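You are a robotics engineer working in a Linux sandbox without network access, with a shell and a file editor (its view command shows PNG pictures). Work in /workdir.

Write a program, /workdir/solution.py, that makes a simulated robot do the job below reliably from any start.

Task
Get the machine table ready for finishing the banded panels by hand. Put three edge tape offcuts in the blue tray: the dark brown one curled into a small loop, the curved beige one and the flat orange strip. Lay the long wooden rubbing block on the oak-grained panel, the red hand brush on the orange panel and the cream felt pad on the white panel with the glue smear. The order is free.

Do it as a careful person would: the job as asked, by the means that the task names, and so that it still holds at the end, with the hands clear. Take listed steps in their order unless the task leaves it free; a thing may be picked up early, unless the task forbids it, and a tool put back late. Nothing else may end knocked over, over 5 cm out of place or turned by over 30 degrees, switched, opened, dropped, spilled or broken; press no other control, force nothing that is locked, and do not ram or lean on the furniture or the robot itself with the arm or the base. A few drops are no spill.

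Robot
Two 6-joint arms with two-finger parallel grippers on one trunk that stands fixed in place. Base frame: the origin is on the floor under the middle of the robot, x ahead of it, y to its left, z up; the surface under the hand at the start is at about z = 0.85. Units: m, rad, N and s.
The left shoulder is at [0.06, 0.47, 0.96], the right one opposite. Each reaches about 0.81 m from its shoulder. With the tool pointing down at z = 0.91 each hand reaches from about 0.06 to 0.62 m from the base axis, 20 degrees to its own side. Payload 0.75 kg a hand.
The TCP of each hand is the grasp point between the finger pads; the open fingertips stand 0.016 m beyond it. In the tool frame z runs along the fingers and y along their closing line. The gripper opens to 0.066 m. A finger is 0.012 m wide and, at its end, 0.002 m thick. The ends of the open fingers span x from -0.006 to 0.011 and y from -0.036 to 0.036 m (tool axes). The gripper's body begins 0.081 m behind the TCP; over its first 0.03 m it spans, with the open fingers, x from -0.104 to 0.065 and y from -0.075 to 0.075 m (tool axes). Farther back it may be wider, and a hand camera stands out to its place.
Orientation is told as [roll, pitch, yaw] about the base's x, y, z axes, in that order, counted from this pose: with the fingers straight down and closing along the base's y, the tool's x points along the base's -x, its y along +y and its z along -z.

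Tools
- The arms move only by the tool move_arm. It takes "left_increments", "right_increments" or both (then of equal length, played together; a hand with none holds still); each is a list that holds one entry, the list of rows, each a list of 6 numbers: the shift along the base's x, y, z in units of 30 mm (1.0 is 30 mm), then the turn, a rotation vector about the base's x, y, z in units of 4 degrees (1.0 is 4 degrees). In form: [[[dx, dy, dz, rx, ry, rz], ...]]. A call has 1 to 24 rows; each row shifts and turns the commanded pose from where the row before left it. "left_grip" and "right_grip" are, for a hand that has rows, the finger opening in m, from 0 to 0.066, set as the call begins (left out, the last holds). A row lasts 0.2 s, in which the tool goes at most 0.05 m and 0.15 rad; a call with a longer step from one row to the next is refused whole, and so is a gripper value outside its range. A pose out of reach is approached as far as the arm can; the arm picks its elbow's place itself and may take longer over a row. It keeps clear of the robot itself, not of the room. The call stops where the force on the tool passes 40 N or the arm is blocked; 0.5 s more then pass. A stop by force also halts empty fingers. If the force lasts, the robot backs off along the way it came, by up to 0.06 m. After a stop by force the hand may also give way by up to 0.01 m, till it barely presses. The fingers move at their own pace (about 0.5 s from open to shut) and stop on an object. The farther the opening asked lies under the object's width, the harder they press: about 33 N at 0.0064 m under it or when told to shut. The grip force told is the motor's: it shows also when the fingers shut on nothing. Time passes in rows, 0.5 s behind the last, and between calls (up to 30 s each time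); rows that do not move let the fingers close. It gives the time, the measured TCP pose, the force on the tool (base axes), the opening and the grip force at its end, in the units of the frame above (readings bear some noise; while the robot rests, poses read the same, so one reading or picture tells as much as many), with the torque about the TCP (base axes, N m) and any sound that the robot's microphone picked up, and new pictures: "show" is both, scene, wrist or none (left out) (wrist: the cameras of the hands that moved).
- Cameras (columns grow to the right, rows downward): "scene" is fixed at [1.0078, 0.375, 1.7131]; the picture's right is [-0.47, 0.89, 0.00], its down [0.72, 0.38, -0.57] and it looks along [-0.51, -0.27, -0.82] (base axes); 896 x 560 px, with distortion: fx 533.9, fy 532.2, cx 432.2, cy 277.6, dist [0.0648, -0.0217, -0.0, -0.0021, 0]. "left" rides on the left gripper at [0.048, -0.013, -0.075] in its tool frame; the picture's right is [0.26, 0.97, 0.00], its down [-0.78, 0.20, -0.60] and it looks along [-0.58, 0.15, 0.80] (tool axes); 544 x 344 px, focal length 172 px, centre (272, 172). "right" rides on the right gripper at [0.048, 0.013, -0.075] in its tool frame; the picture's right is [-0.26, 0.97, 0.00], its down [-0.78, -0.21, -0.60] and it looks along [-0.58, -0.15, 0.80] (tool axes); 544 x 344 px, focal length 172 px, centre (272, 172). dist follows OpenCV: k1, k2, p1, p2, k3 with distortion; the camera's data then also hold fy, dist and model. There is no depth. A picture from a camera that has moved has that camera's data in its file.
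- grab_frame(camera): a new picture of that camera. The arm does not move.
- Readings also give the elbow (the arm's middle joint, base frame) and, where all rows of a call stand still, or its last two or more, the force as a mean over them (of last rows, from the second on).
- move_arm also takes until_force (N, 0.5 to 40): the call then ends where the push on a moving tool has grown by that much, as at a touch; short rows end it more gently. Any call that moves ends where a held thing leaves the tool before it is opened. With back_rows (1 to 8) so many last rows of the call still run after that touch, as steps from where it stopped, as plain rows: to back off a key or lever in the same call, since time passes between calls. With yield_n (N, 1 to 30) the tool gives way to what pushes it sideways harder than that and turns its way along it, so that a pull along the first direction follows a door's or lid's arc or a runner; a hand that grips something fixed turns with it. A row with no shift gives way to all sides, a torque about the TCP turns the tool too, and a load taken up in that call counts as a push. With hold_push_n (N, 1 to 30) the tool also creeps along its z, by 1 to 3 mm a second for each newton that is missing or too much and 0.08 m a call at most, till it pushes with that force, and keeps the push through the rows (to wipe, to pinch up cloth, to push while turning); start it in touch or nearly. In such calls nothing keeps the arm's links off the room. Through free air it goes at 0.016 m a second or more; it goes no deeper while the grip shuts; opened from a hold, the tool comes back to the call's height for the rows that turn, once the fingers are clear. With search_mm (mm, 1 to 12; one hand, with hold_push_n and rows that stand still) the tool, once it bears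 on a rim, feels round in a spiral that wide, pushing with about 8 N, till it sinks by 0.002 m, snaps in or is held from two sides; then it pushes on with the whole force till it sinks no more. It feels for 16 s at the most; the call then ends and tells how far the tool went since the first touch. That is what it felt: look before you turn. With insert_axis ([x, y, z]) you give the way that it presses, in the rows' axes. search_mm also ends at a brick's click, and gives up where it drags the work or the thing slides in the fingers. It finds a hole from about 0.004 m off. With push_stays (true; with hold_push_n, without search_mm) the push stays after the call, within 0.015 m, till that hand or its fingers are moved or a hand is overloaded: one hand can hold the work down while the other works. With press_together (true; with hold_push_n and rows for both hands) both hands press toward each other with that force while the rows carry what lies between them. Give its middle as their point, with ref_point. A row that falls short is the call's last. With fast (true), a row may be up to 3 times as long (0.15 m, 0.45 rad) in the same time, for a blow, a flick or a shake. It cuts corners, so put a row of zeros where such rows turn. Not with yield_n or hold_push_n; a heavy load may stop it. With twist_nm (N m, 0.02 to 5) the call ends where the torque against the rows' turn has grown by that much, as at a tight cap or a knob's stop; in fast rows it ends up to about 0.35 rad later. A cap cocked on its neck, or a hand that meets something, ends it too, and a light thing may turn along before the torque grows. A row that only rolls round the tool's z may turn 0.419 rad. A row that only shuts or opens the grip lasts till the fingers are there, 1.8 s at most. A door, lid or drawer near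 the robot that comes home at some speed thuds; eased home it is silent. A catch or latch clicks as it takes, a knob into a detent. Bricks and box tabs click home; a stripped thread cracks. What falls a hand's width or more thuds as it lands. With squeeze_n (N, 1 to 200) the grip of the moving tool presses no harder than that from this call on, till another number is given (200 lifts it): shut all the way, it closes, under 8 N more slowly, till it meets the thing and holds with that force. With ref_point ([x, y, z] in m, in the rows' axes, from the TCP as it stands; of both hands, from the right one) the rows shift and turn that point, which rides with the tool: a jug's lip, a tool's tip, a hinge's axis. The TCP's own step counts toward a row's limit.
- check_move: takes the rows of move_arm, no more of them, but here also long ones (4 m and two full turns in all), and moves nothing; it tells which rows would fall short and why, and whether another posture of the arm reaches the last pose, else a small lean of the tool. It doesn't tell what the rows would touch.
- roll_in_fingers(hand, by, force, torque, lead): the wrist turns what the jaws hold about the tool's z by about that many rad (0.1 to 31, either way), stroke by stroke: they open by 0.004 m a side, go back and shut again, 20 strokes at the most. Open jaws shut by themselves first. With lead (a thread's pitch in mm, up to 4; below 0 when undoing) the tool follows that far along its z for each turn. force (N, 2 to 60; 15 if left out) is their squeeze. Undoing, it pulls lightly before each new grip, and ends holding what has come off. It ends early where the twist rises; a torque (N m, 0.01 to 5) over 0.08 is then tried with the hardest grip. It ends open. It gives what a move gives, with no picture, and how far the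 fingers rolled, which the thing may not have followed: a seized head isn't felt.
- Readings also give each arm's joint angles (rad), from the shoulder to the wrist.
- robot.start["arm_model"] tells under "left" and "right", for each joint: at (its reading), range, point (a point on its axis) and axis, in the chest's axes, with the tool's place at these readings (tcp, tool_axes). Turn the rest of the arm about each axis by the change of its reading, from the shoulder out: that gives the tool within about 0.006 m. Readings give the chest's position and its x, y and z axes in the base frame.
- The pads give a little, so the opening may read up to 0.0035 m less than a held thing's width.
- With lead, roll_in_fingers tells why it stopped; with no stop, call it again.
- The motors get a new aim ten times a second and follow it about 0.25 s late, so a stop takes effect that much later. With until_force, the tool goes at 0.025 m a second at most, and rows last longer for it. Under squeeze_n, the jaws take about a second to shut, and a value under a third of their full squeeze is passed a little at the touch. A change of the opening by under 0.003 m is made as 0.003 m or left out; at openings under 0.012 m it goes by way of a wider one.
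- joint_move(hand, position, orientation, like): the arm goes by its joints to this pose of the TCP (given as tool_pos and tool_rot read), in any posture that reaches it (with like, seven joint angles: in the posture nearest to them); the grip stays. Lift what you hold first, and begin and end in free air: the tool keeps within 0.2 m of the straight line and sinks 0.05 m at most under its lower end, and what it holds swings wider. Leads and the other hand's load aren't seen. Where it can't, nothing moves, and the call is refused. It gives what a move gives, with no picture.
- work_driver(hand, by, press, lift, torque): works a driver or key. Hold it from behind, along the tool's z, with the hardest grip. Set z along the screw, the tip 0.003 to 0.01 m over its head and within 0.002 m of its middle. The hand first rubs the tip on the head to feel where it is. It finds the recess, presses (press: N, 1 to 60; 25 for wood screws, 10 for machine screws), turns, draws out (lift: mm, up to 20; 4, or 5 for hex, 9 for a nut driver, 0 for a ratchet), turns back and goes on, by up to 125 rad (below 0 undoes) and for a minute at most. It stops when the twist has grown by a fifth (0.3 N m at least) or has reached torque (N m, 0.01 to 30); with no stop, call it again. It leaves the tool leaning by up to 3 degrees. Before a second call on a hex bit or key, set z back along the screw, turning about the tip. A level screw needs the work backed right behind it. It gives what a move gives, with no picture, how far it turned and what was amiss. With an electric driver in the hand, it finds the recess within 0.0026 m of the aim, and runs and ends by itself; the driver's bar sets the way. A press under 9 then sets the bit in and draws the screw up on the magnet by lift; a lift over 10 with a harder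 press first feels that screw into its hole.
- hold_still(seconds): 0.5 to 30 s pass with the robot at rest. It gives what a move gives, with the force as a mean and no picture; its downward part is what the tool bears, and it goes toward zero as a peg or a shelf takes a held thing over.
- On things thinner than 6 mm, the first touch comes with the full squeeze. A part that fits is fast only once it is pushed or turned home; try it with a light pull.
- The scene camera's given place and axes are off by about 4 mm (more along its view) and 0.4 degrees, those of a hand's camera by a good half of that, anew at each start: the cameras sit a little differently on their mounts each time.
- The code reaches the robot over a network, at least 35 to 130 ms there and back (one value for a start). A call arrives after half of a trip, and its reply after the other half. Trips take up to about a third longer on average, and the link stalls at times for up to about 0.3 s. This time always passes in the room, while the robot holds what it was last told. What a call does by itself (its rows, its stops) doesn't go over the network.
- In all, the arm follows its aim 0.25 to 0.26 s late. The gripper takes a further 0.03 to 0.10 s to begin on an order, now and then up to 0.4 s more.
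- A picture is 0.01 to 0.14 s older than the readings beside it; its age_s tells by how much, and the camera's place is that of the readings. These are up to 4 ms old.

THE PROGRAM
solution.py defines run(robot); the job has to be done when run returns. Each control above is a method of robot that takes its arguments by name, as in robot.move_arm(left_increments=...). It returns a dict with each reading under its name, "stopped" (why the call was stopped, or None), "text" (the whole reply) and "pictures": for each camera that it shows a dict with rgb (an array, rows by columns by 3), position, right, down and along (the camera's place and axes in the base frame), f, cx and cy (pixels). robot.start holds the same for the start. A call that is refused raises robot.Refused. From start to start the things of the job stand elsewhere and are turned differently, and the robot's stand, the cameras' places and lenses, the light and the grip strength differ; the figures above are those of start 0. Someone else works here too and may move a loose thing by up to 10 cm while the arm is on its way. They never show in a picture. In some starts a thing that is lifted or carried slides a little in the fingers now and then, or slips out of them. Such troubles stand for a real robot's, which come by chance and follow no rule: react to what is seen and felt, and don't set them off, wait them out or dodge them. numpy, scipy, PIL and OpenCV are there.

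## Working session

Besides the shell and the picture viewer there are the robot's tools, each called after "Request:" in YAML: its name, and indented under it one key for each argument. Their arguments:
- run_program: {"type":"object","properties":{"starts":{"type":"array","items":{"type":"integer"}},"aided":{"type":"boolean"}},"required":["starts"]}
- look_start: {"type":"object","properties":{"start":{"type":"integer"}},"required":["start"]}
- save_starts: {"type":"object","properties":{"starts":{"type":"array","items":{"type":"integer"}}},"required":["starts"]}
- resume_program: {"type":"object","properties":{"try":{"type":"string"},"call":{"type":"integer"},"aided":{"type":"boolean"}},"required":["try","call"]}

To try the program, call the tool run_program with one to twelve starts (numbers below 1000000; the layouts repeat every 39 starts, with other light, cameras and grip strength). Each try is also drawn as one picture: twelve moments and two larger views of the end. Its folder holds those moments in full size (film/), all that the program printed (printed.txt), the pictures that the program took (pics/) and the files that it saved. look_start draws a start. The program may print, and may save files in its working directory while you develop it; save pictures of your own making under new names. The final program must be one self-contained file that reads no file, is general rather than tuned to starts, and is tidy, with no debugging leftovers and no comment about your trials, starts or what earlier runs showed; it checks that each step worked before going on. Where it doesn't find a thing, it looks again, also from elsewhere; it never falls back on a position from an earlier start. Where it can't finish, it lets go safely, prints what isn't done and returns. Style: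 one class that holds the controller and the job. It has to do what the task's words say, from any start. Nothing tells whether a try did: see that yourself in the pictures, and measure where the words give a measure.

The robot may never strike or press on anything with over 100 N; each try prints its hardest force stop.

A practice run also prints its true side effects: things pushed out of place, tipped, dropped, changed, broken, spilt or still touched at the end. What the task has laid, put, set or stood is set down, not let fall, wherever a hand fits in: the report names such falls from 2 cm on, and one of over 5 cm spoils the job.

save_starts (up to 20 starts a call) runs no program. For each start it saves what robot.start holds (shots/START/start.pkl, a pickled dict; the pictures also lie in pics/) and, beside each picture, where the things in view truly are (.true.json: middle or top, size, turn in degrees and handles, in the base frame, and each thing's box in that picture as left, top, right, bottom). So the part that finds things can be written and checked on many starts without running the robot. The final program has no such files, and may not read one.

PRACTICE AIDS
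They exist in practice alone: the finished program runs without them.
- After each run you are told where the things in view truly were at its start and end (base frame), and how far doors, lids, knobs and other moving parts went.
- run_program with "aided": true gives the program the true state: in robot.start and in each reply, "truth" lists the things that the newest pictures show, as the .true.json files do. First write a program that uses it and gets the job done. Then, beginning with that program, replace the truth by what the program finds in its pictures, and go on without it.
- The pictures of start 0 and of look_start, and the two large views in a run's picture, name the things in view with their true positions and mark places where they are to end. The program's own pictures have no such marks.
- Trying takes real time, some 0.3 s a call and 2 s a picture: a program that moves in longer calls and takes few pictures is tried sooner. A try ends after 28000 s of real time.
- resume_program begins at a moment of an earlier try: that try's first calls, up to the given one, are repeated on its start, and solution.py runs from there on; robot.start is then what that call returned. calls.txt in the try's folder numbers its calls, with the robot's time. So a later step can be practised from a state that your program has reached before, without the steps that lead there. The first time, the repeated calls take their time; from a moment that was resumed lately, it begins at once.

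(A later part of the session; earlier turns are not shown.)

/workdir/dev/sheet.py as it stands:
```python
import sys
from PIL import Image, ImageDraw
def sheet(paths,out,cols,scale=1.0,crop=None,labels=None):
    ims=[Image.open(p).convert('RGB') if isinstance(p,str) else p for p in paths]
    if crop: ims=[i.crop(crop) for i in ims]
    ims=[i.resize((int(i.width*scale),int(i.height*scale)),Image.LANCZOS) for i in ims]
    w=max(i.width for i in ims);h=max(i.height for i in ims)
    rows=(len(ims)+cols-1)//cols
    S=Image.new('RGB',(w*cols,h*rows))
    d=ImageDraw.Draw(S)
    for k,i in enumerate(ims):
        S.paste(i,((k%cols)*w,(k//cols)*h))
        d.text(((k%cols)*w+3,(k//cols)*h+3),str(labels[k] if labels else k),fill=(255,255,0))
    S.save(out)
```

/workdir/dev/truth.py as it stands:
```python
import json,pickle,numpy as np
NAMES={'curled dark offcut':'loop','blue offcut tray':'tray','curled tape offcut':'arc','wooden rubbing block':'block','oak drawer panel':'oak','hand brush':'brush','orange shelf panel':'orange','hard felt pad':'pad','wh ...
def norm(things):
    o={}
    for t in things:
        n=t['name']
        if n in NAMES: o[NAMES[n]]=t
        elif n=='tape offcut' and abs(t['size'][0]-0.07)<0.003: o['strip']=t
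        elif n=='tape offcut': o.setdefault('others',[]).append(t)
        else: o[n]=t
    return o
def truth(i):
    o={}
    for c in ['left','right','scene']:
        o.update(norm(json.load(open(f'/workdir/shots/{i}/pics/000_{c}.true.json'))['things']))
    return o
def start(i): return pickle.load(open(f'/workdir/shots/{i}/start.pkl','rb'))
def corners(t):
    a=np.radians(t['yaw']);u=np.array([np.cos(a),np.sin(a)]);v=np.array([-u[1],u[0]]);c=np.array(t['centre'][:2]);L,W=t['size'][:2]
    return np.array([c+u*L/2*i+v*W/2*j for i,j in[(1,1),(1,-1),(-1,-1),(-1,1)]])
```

View /workdir/view/lay.png

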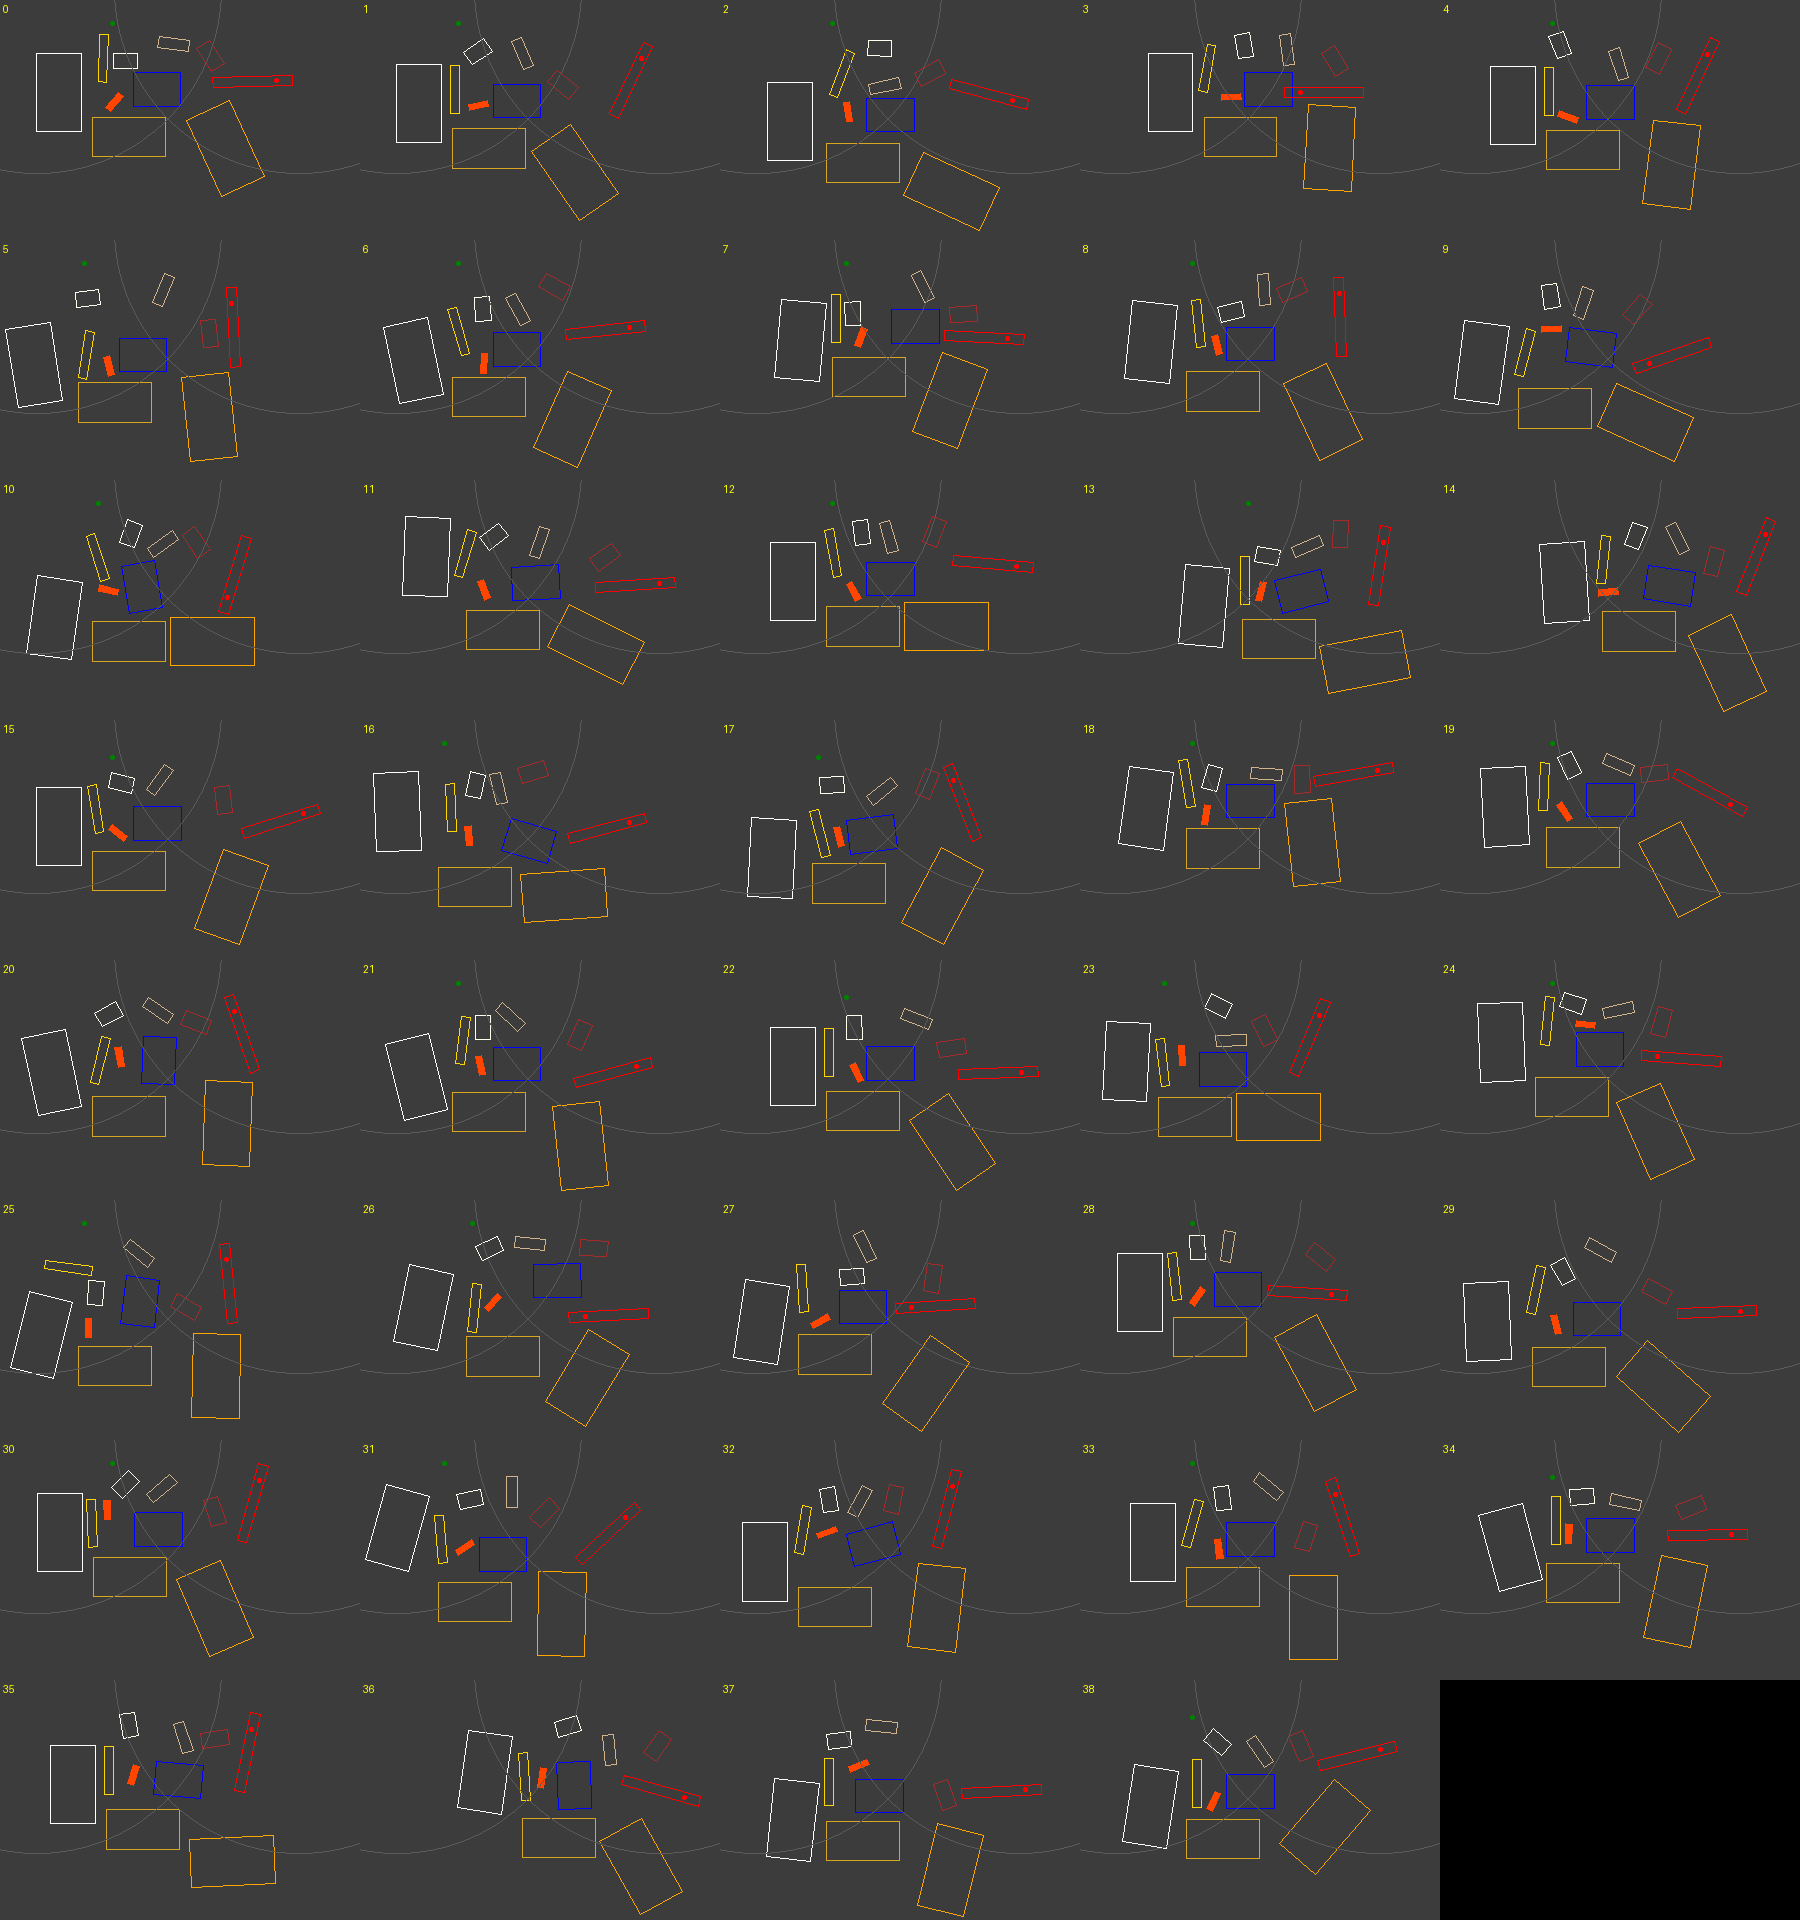

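```bash
cd /workdir; python3 -c "
import sys; sys.path.insert(0,'dev')
from sheet import sheet
r=list(range(12,27))
sheet([f'shots/{i}/pics/000_scene.png' for i in r],f'view/sa.png',3,0.66,labels=r)
r=list(range(27,39))
sheet([f'shots/{i}/pics/000_scene.png' for i in r],f'view/sb.png',3,0.66,labels=r)
sheet([f'shots/{i}/pics/000_{c}.png' for i in (0,3,10) for c in ('right','left')],f'view/w.png',2,1.5)
"
```

```text
(no output)
```

View /workdir/view/sa.png

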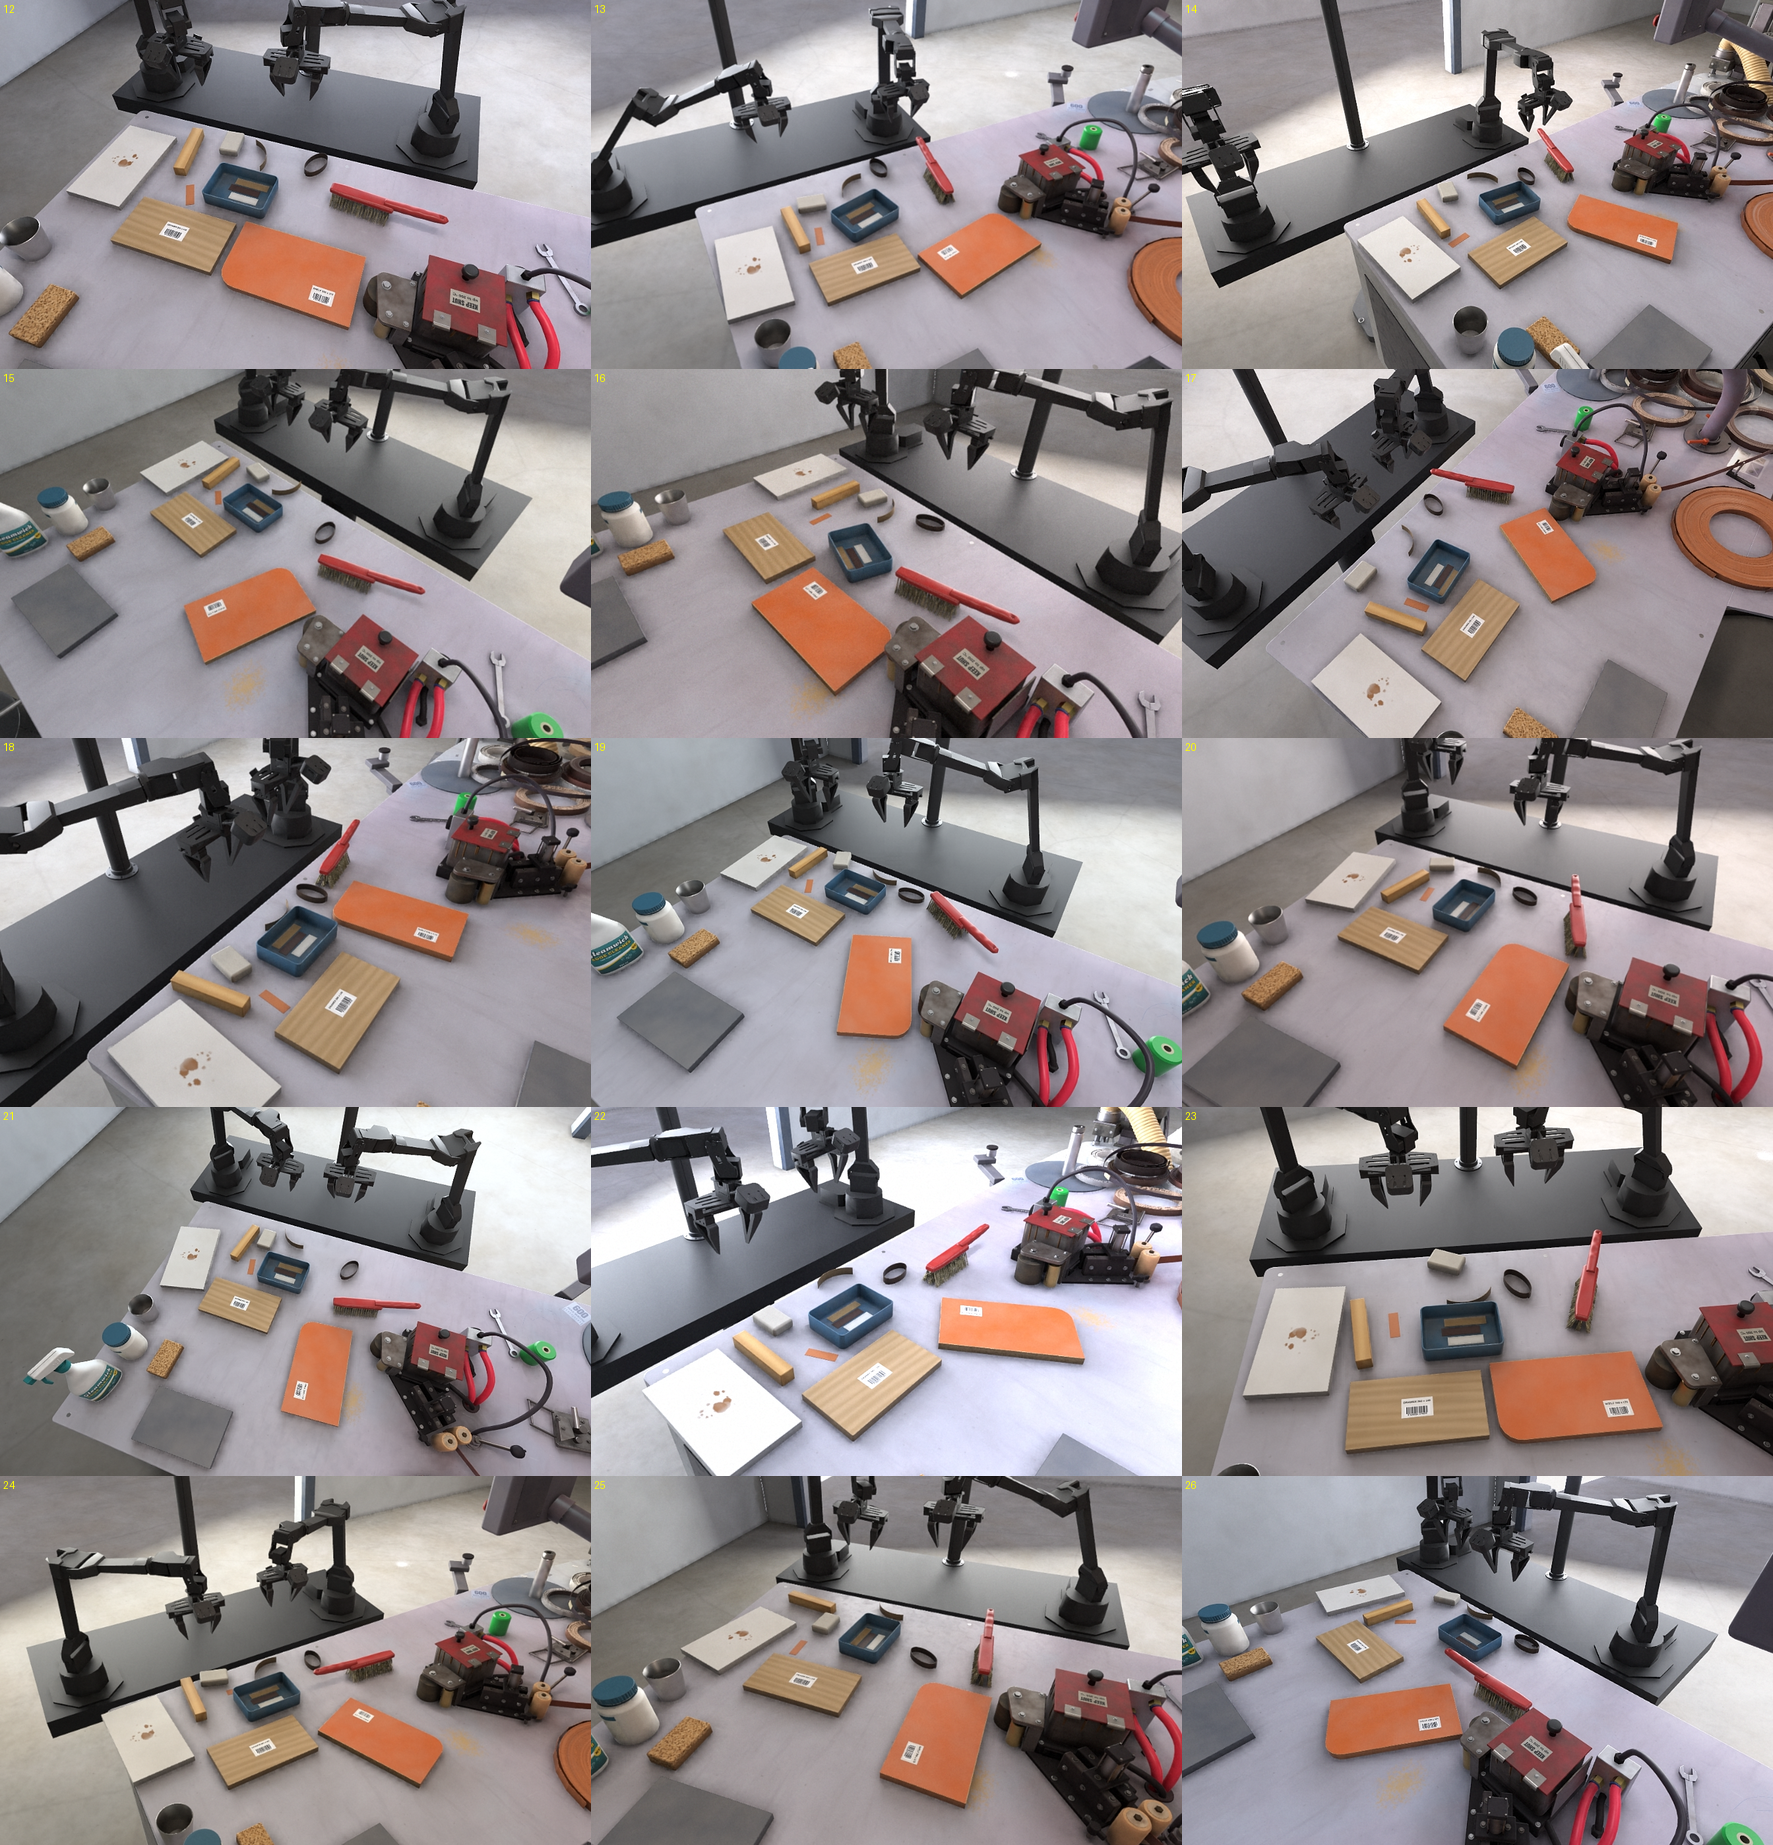

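View /workdir/view/sb.png

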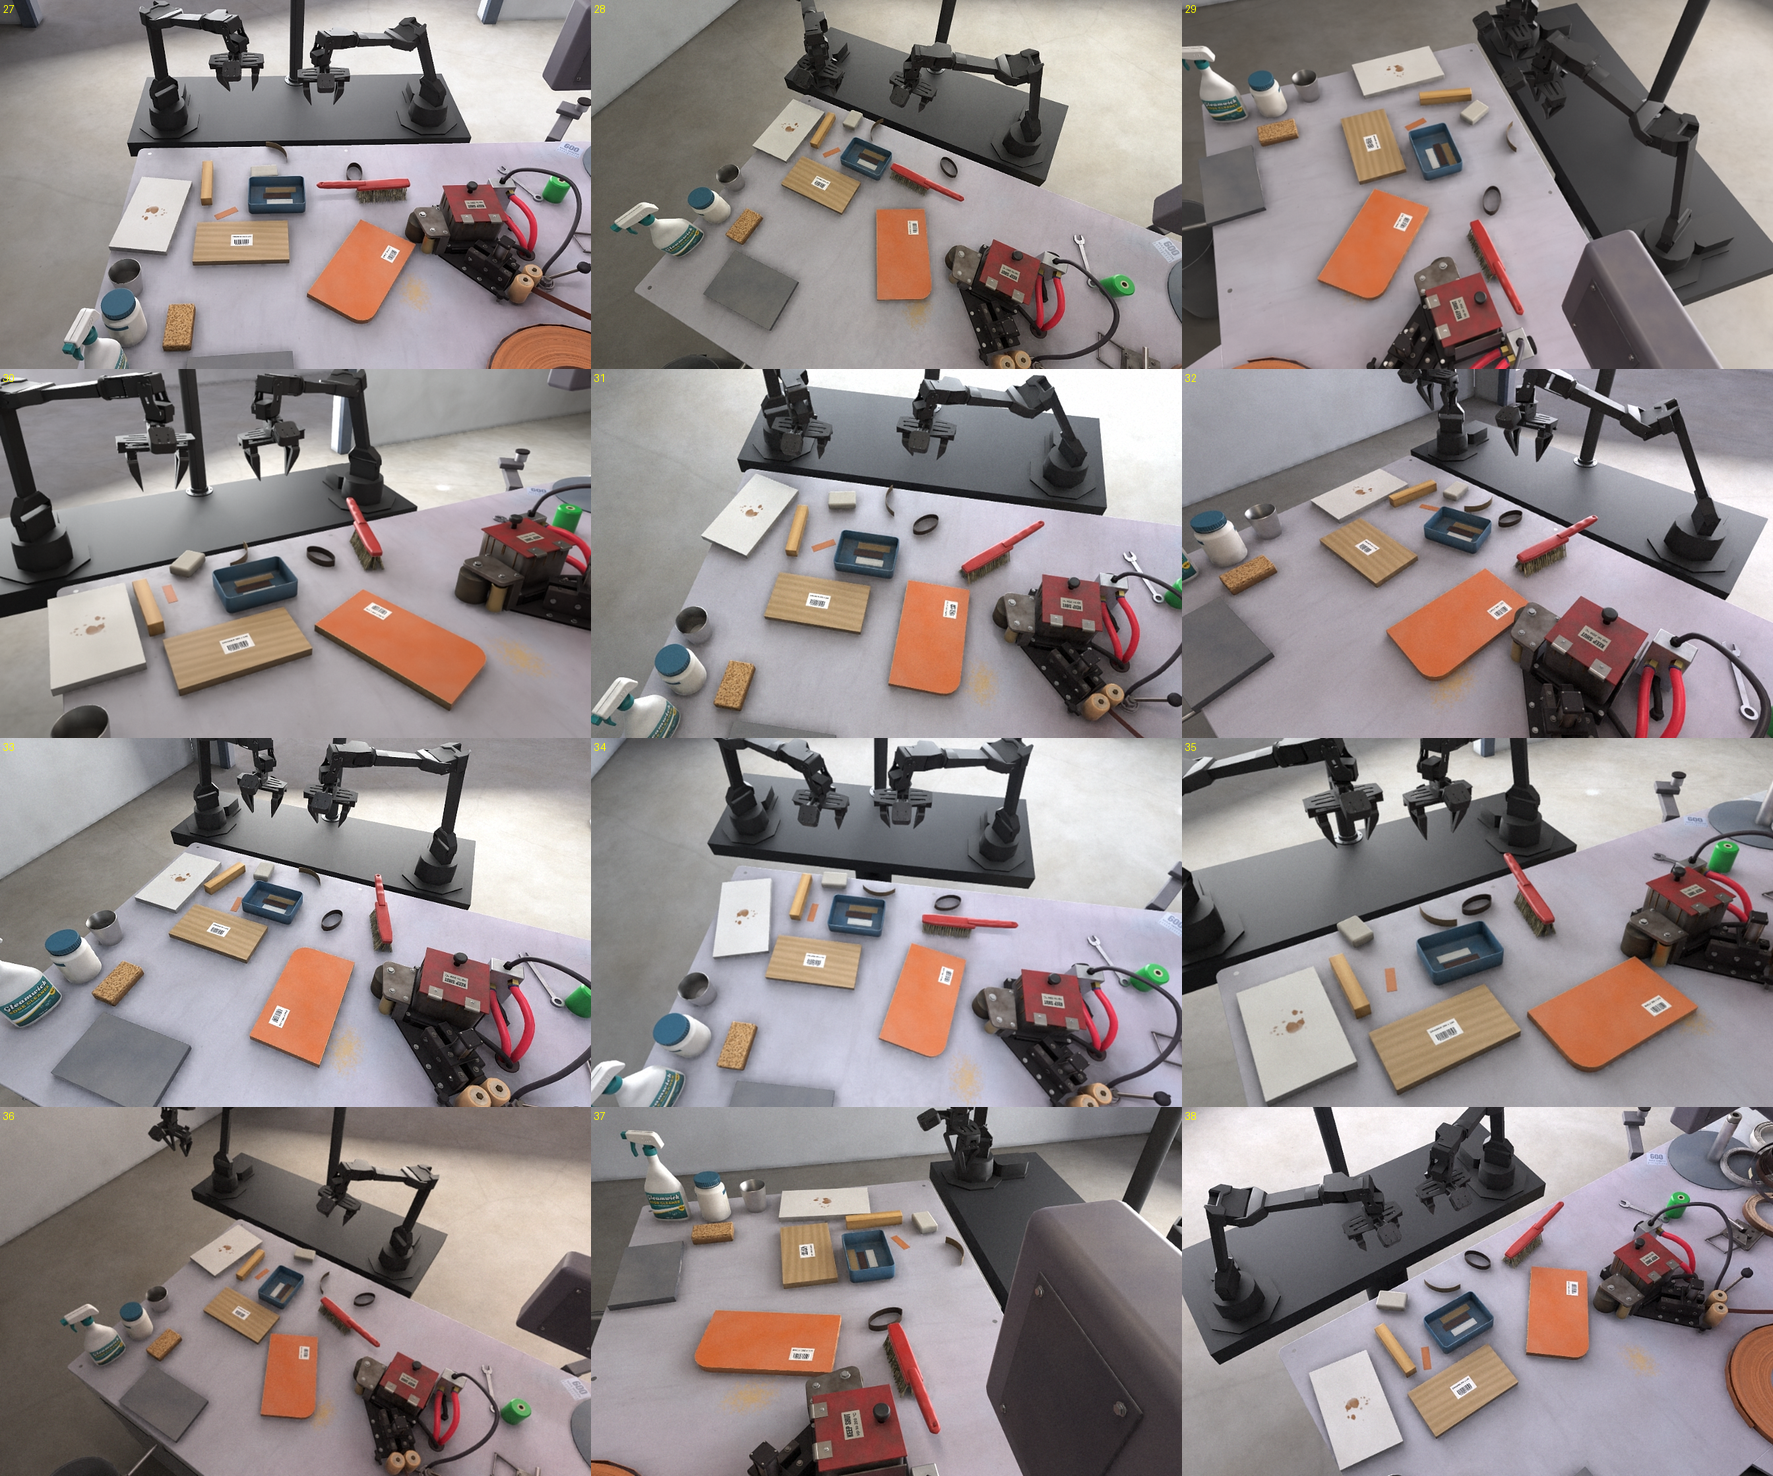

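View /workdir/view/w.png

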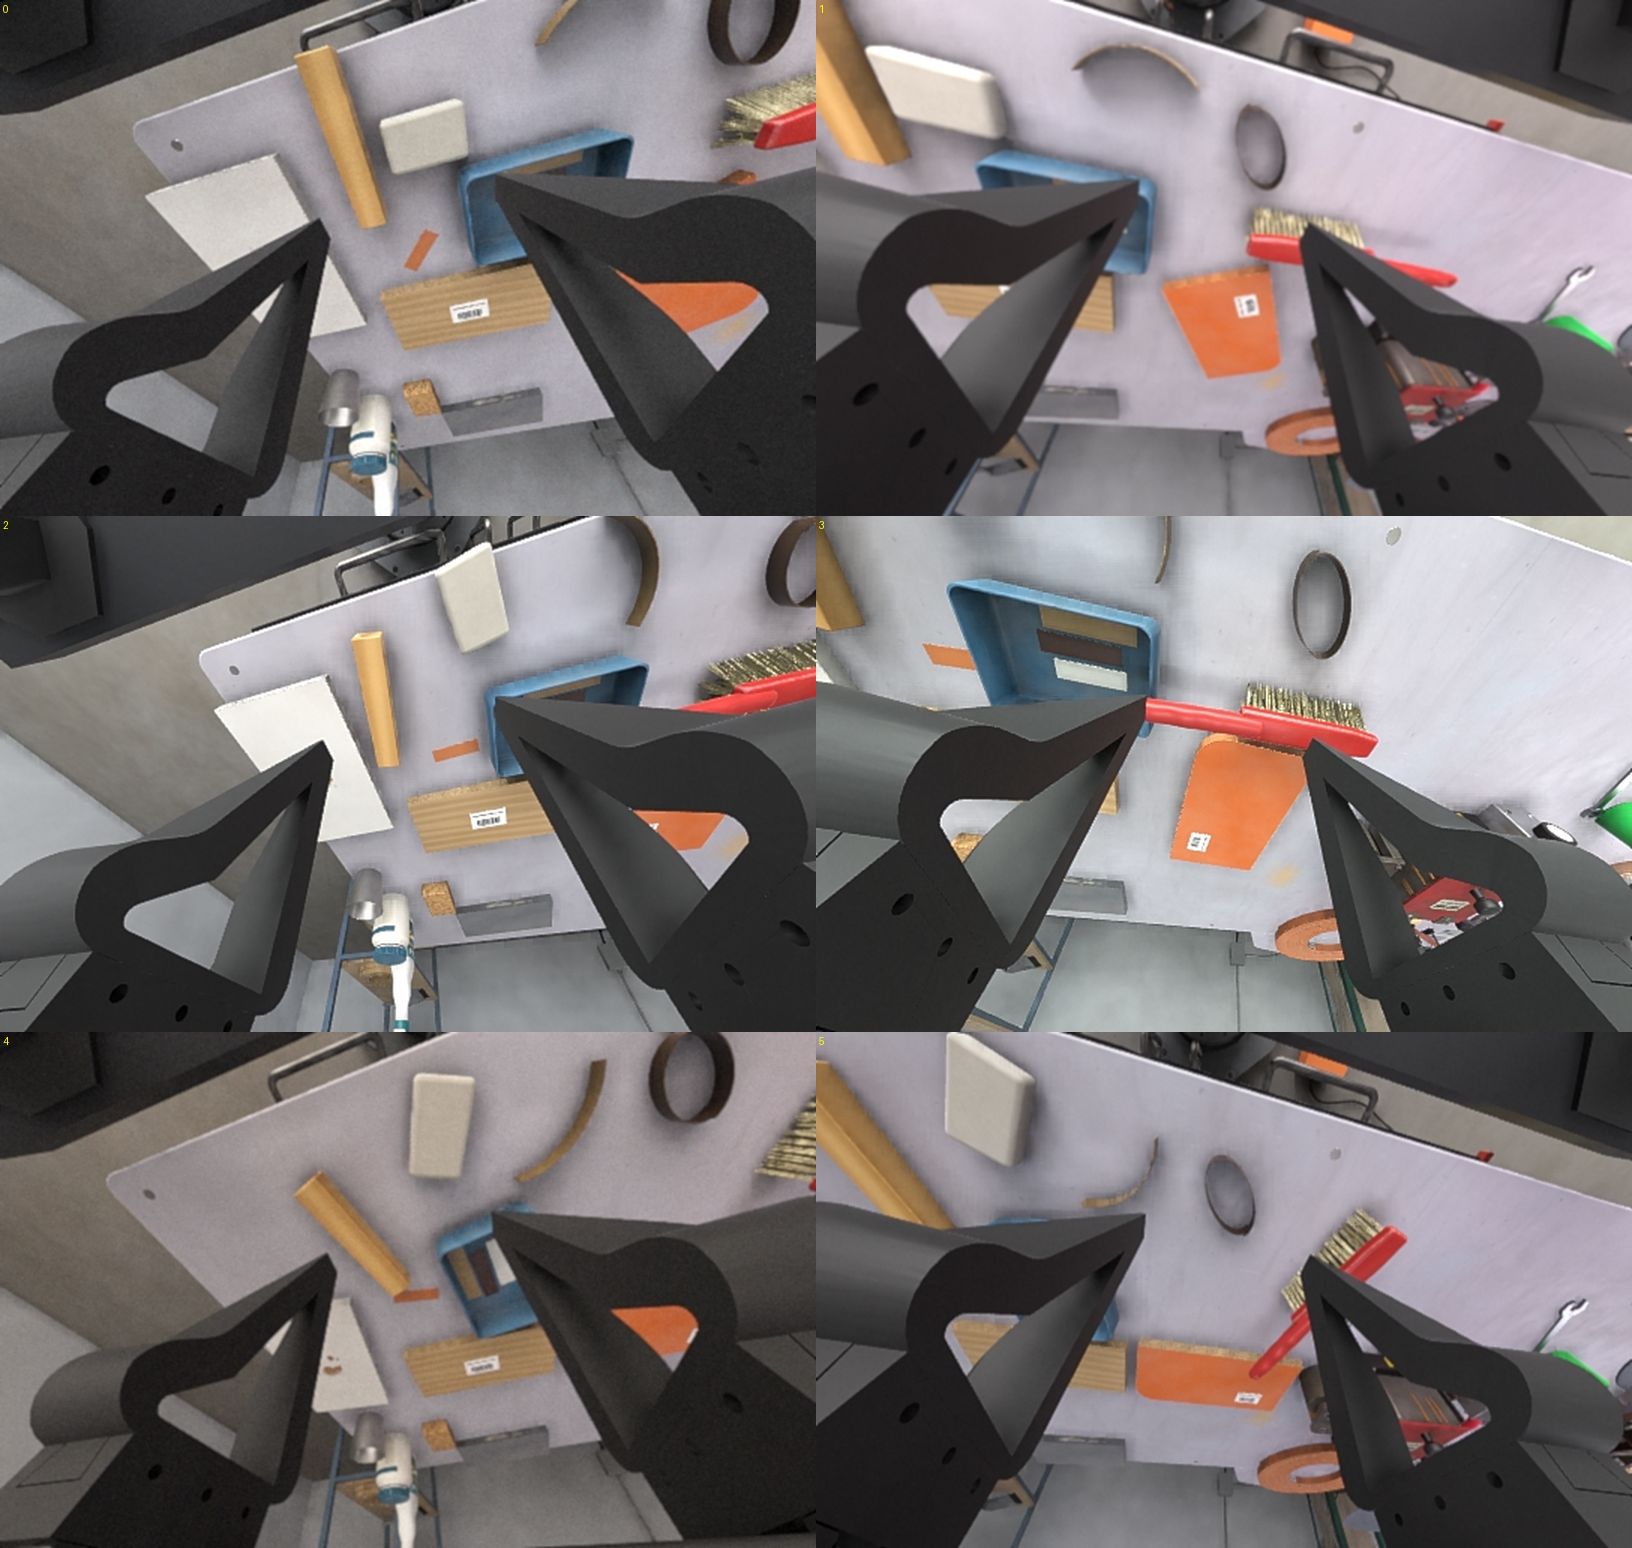

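```bash
cd /workdir; cat > solution.py <<'E'
import numpy as np, os, sys, time, pickle
from scipy.spatial.transform import Rotation as Rot
def run(robot):
    print(os.getcwd(), os.listdir('.'), os.path.exists('/workdir/dev/truth.py'), sys.version, os.cpu_count())
    print([k for k in dir(robot) if not k.startswith('_')])
    s=robot.start
    print(s['truth'] if 'truth' in s else None)
    def pr(tag,r):
        print(tag,r['clock'],r['right_tool_pos'],r['right_tool_rot'],r['right_contact_force'],r['right_width'],r['stopped'])
    pr('start',s)
    for i in range(2):
        r=robot.move_arm(right_increments=[[[0,0,0,0,0,0]]]); pr('zero',r)
    print(r['text']); print(list(r.keys()))
    r=robot.move_arm(right_increments=[[[1,0,0,0,0,0]]*5],show='both'); pr('x+150',r)
    print(r['text'])
    for i in range(2):
        r=robot.move_arm(right_increments=[[[0,0,0,0,0,0]]]); pr('zero',r)
    r=robot.move_arm(right_increments=[[[0,0,-1,0,0,0]]*3],show='wrist'); pr('z-90',r)
    for i in range(2):
        r=robot.move_arm(right_increments=[[[0,0,0,0,0,0]]]); pr('zero',r)
    for i in range(6):
        r=robot.move_arm(right_increments=[[[0,0.1,0,0,0,0]]]); pr('y+3',r)
    for i in range(6):
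        r=robot.move_arm(right_increments=[[[0,-0.1,0,0,0,0]]]); pr('y-3',r)
    for i in range(6):
        r=robot.move_arm(right_increments=[[[0,0,0.1,0,0,0]]]); pr('z+3',r)
    for i in range(6):
        r=robot.move_arm(right_increments=[[[0,0,-0.1,0,0,0]]]); pr('z-3',r)
    for i in range(6):
        r=robot.move_arm(right_increments=[[[0.1,0,0,0,0,0]]]); pr('x+3',r)
    for i in range(6):
        r=robot.move_arm(right_increments=[[[-0.1,0,0,0,0,0]]]); pr('x-3',r)
    r=robot.move_arm(right_increments=[[[0,0,0,0,0,1.5]]*10],show='wrist'); pr('yaw60',r)
    r=robot.move_arm(right_increments=[[[0,0,0,0,-1,0]]*5],show='both'); pr('pitch-20',r)
    r=robot.check_move(right_increments=[[[10,0,0,0,0,0]]]); print(r)
    r=robot.grab_frame(camera='scene'); print({k:v for k,v in r.items() if k not in('pictures','truth')})
    for w in (0.05,0.04,0.03,0.02,0.01,0.0):
        r=robot.move_arm(right_increments=[[[0,0,0,0,0,0]]*3],right_grip=w,show='wrist'); pr('grip',r); print(r['right_finger_force'])
    open('test.txt','w').write('x')
E
```

```text
(no output)
```

Request:
run_program:
  starts: [0]
  aided: true

```text
start 0: the program ran to its end; ended at 51 s after 54 calls; force stops 0; side effects: none; picture: runs/003_start0/film.png
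truly, at the start (base frame, m): curled dark offcut middle [0.299, 0.152, 0.859], turned -147.0 degrees; blue offcut tray middle [0.42, -0.04, 0.872], turned 90.0 degrees; curled tape offcut middle [0.258, 0.021, 0.861], turned 83.0 degrees; wooden rubbing block middle [0.308, -0.231, 0.866], turned -2.0 degrees; oak drawer panel middle [0.59, -0.14, 0.859], turned 90.0 degrees; hand brush middle [0.391, 0.303, 0.889], turned -88.0 degrees; orange shelf panel middle [0.631, 0.205, 0.859], turned -155.0 degrees; hard felt pad middle [0.318, -0.152, 0.862], turned -91.0 degrees; white door panel middle [0.43, -0.39, 0.859], turned 0.0 degrees; tape offcut middle [0.464, -0.191, 0.85], turned -40.0 degrees; tape offcut middle [0.381, -0.027, 0.854], turned 90.0 degrees; tape offcut middle [0.406, -0.039, 0.854], turned 90.0 degrees; tape offcut middle [0.433, -0.031, 0.854], turned 90.0 degrees; shelf label middle [0.542, 0.207, 0.868], turned -155.0 degrees; part label middle [0.59, -0.14, 0.868], turned 90.0 degrees; tool drawer middle [0.362, -0.197, 0.677], slid to 0.0 (shut 0.0, open 0.34)
truly, at the end (base frame, m): curled dark offcut middle [0.299, 0.152, 0.859], turned -147.0 degrees; blue offcut tray middle [0.42, -0.04, 0.872], turned 90.0 degrees; curled tape offcut middle [0.258, 0.021, 0.861], turned 83.0 degrees; wooden rubbing block middle [0.308, -0.231, 0.866], turned -2.0 degrees; oak drawer panel middle [0.59, -0.14, 0.859], turned 90.0 degrees; hand brush middle [0.391, 0.303, 0.889], turned -88.0 degrees; orange shelf panel middle [0.631, 0.205, 0.859], turned -155.0 degrees; hard felt pad middle [0.318, -0.152, 0.862], turned -91.0 degrees; white door panel middle [0.43, -0.39, 0.859], turned 0.0 degrees; tape offcut middle [0.464, -0.191, 0.85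], turned -40.0 degrees; part label middle [0.59, -0.14, 0.868], turned 90.0 degrees; tape offcut middle [0.406, -0.039, 0.854], turned 90.0 degrees; tape offcut middle [0.433, -0.031, 0.854], turned 90.0 degrees; tape offcut middle [0.381, -0.027, 0.854], turned 90.0 degrees; tool drawer middle [0.362, -0.197, 0.677], slid to 0.0 (shut 0.0, open 0.34); shelf label middle [0.542, 0.207, 0.868], turned -155.0 degrees
truly, parts that move: tool drawer slides from 0 (shut) to 340 (open) mm: 0 at the start, 0 to 0 on the way, 0 at the end
, 0.866], 'size': [0.17, 0.032, 0.032], 'yaw': -2.0, 'tilt': 0, 'foot_top_z': [0.85, 0.882]}, {'name': 'oak drawer panel', 'centre': [0.59, -0.14, 0.859], 'size': [0.26, 0.14, 0.018], 'yaw': 90.0, 'tilt': 0, 'foot_top_z': [0.85, 0.868]}, {'name': 'hand brush', 'centre': [0.391, 0.303, 0.889], 'size': [0.284, 0.036, 0.078], 'yaw': -88.0, 'tilt': 0, 'foot_top_z': [0.85, 0.928], 'handles': [[0.388, 0.387, 0.913]]}, {'name': 'orange shelf panel', 'centre': [0.631, 0.205, 0.859], 'size': [0.3, 0.17, 0.018], 'yaw': -155.0, 'tilt': 0, 'foot_top_z': [0.85, 0.868]}, {'name': 'hard felt pad', 'centre': [0.318, -0.152, 0.862], 'size': [0.085, 0.055, 0.025], 'yaw': -91.0, 'tilt': 0, 'foot_top_z': [0.85, 0.875]}, {'name': 'white door panel', 'centre': [0.43, -0.39, 0.859], 'size': [0.28, 0.16, 0.018], 'yaw': 0.0, 'tilt': 0, 'foot_top_z': [0.85, 0.868]}, {'name': 'tape offcut', 'centre': [0.464, -0.191, 0.85], 'size': [0.07, 0.022, 0.001], 'yaw': -40.0, 'tilt': 0, 'foot_top_z': [0.85, 0.851]}, {'name': 'part label', 'centre': [0.59, -0.14, 0.868], 'size': [0.06, 0.04, 0.0], 'yaw': 90.0, 'tilt': 0, 'foot_top_z': [0.868, 0.869]}, {'name': 'tape offcut', 'centre': [0.406, -0.039, 0.854], 'size': [0.086, 0.022, 0.001], 'yaw': 90.0, 'tilt': 0, 'foot_top_z':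 [0.854, 0.855]}, {'name': 'tape offcut', 'centre': [0.433, -0.031, 0.854], 'size': [0.078, 0.022, 0.001], 'yaw': 90.0, 'tilt': 0, 'foot_top_z': [0.854, 0.855]}, {'name': 'tape offcut', 'centre': [0.381, -0.027, 0.854], 'size': [0.094, 0.022, 0.001], 'yaw': 90.0, 'tilt': 0, 'foot_top_z': [0.854, 0.855]}, {'name': 'tool drawer', 'centre': [0.362, -0.197, 0.677], 'handles': [[0.183, -0.198, 0.69]], 'moves': 'slides', 'axis': [-1.0, 0.0, 0.0], 'now': 0.0, 'shut_open': [0.0, 0.34]}, {'name': 'shelf label', 'centre': [0.542, 0.207, 0.868], 'size': [0.05, 0.034, 0.0], 'yaw': -155.0, 'tilt': 0, 'foot_top_z': [0.868, 0.869]}], 'pictures': {}}
{'stopped': None, 'text': 'taken', 'taken': ''}
grip 43.8 [0.455, -0.1822, 0.9779] [-0.281, -0.136, 1.071] [13.4, 10.6, 0.8] 0.0499 None
0.1
grip 45.2 [0.4548, -0.1822, 0.978] [-0.281, -0.136, 1.07] [13.7, 11.9, 1.7] 0.04 None
0.1
grip 46.7 [0.4547, -0.1822, 0.9782] [-0.281, -0.136, 1.07] [8.2, 6.4, -1.2] 0.0301 None
0.1
grip 48.1 [0.4546, -0.1822, 0.9784] [-0.281, -0.138, 1.07] [9.3, 6.3, -0.5] 0.0201 None
0.1
grip 49.3 [0.4545, -0.1825, 0.9789] [-0.281, -0.138, 1.068] [8.2, 5.4, -1.3] 0.0099 None
0.0
grip 50.8 [0.4544, -0.1825, 0.9791] [-0.281, -0.138, 1.068] [8.6, 5.7, -1.0] 0.0 None
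25.4
```

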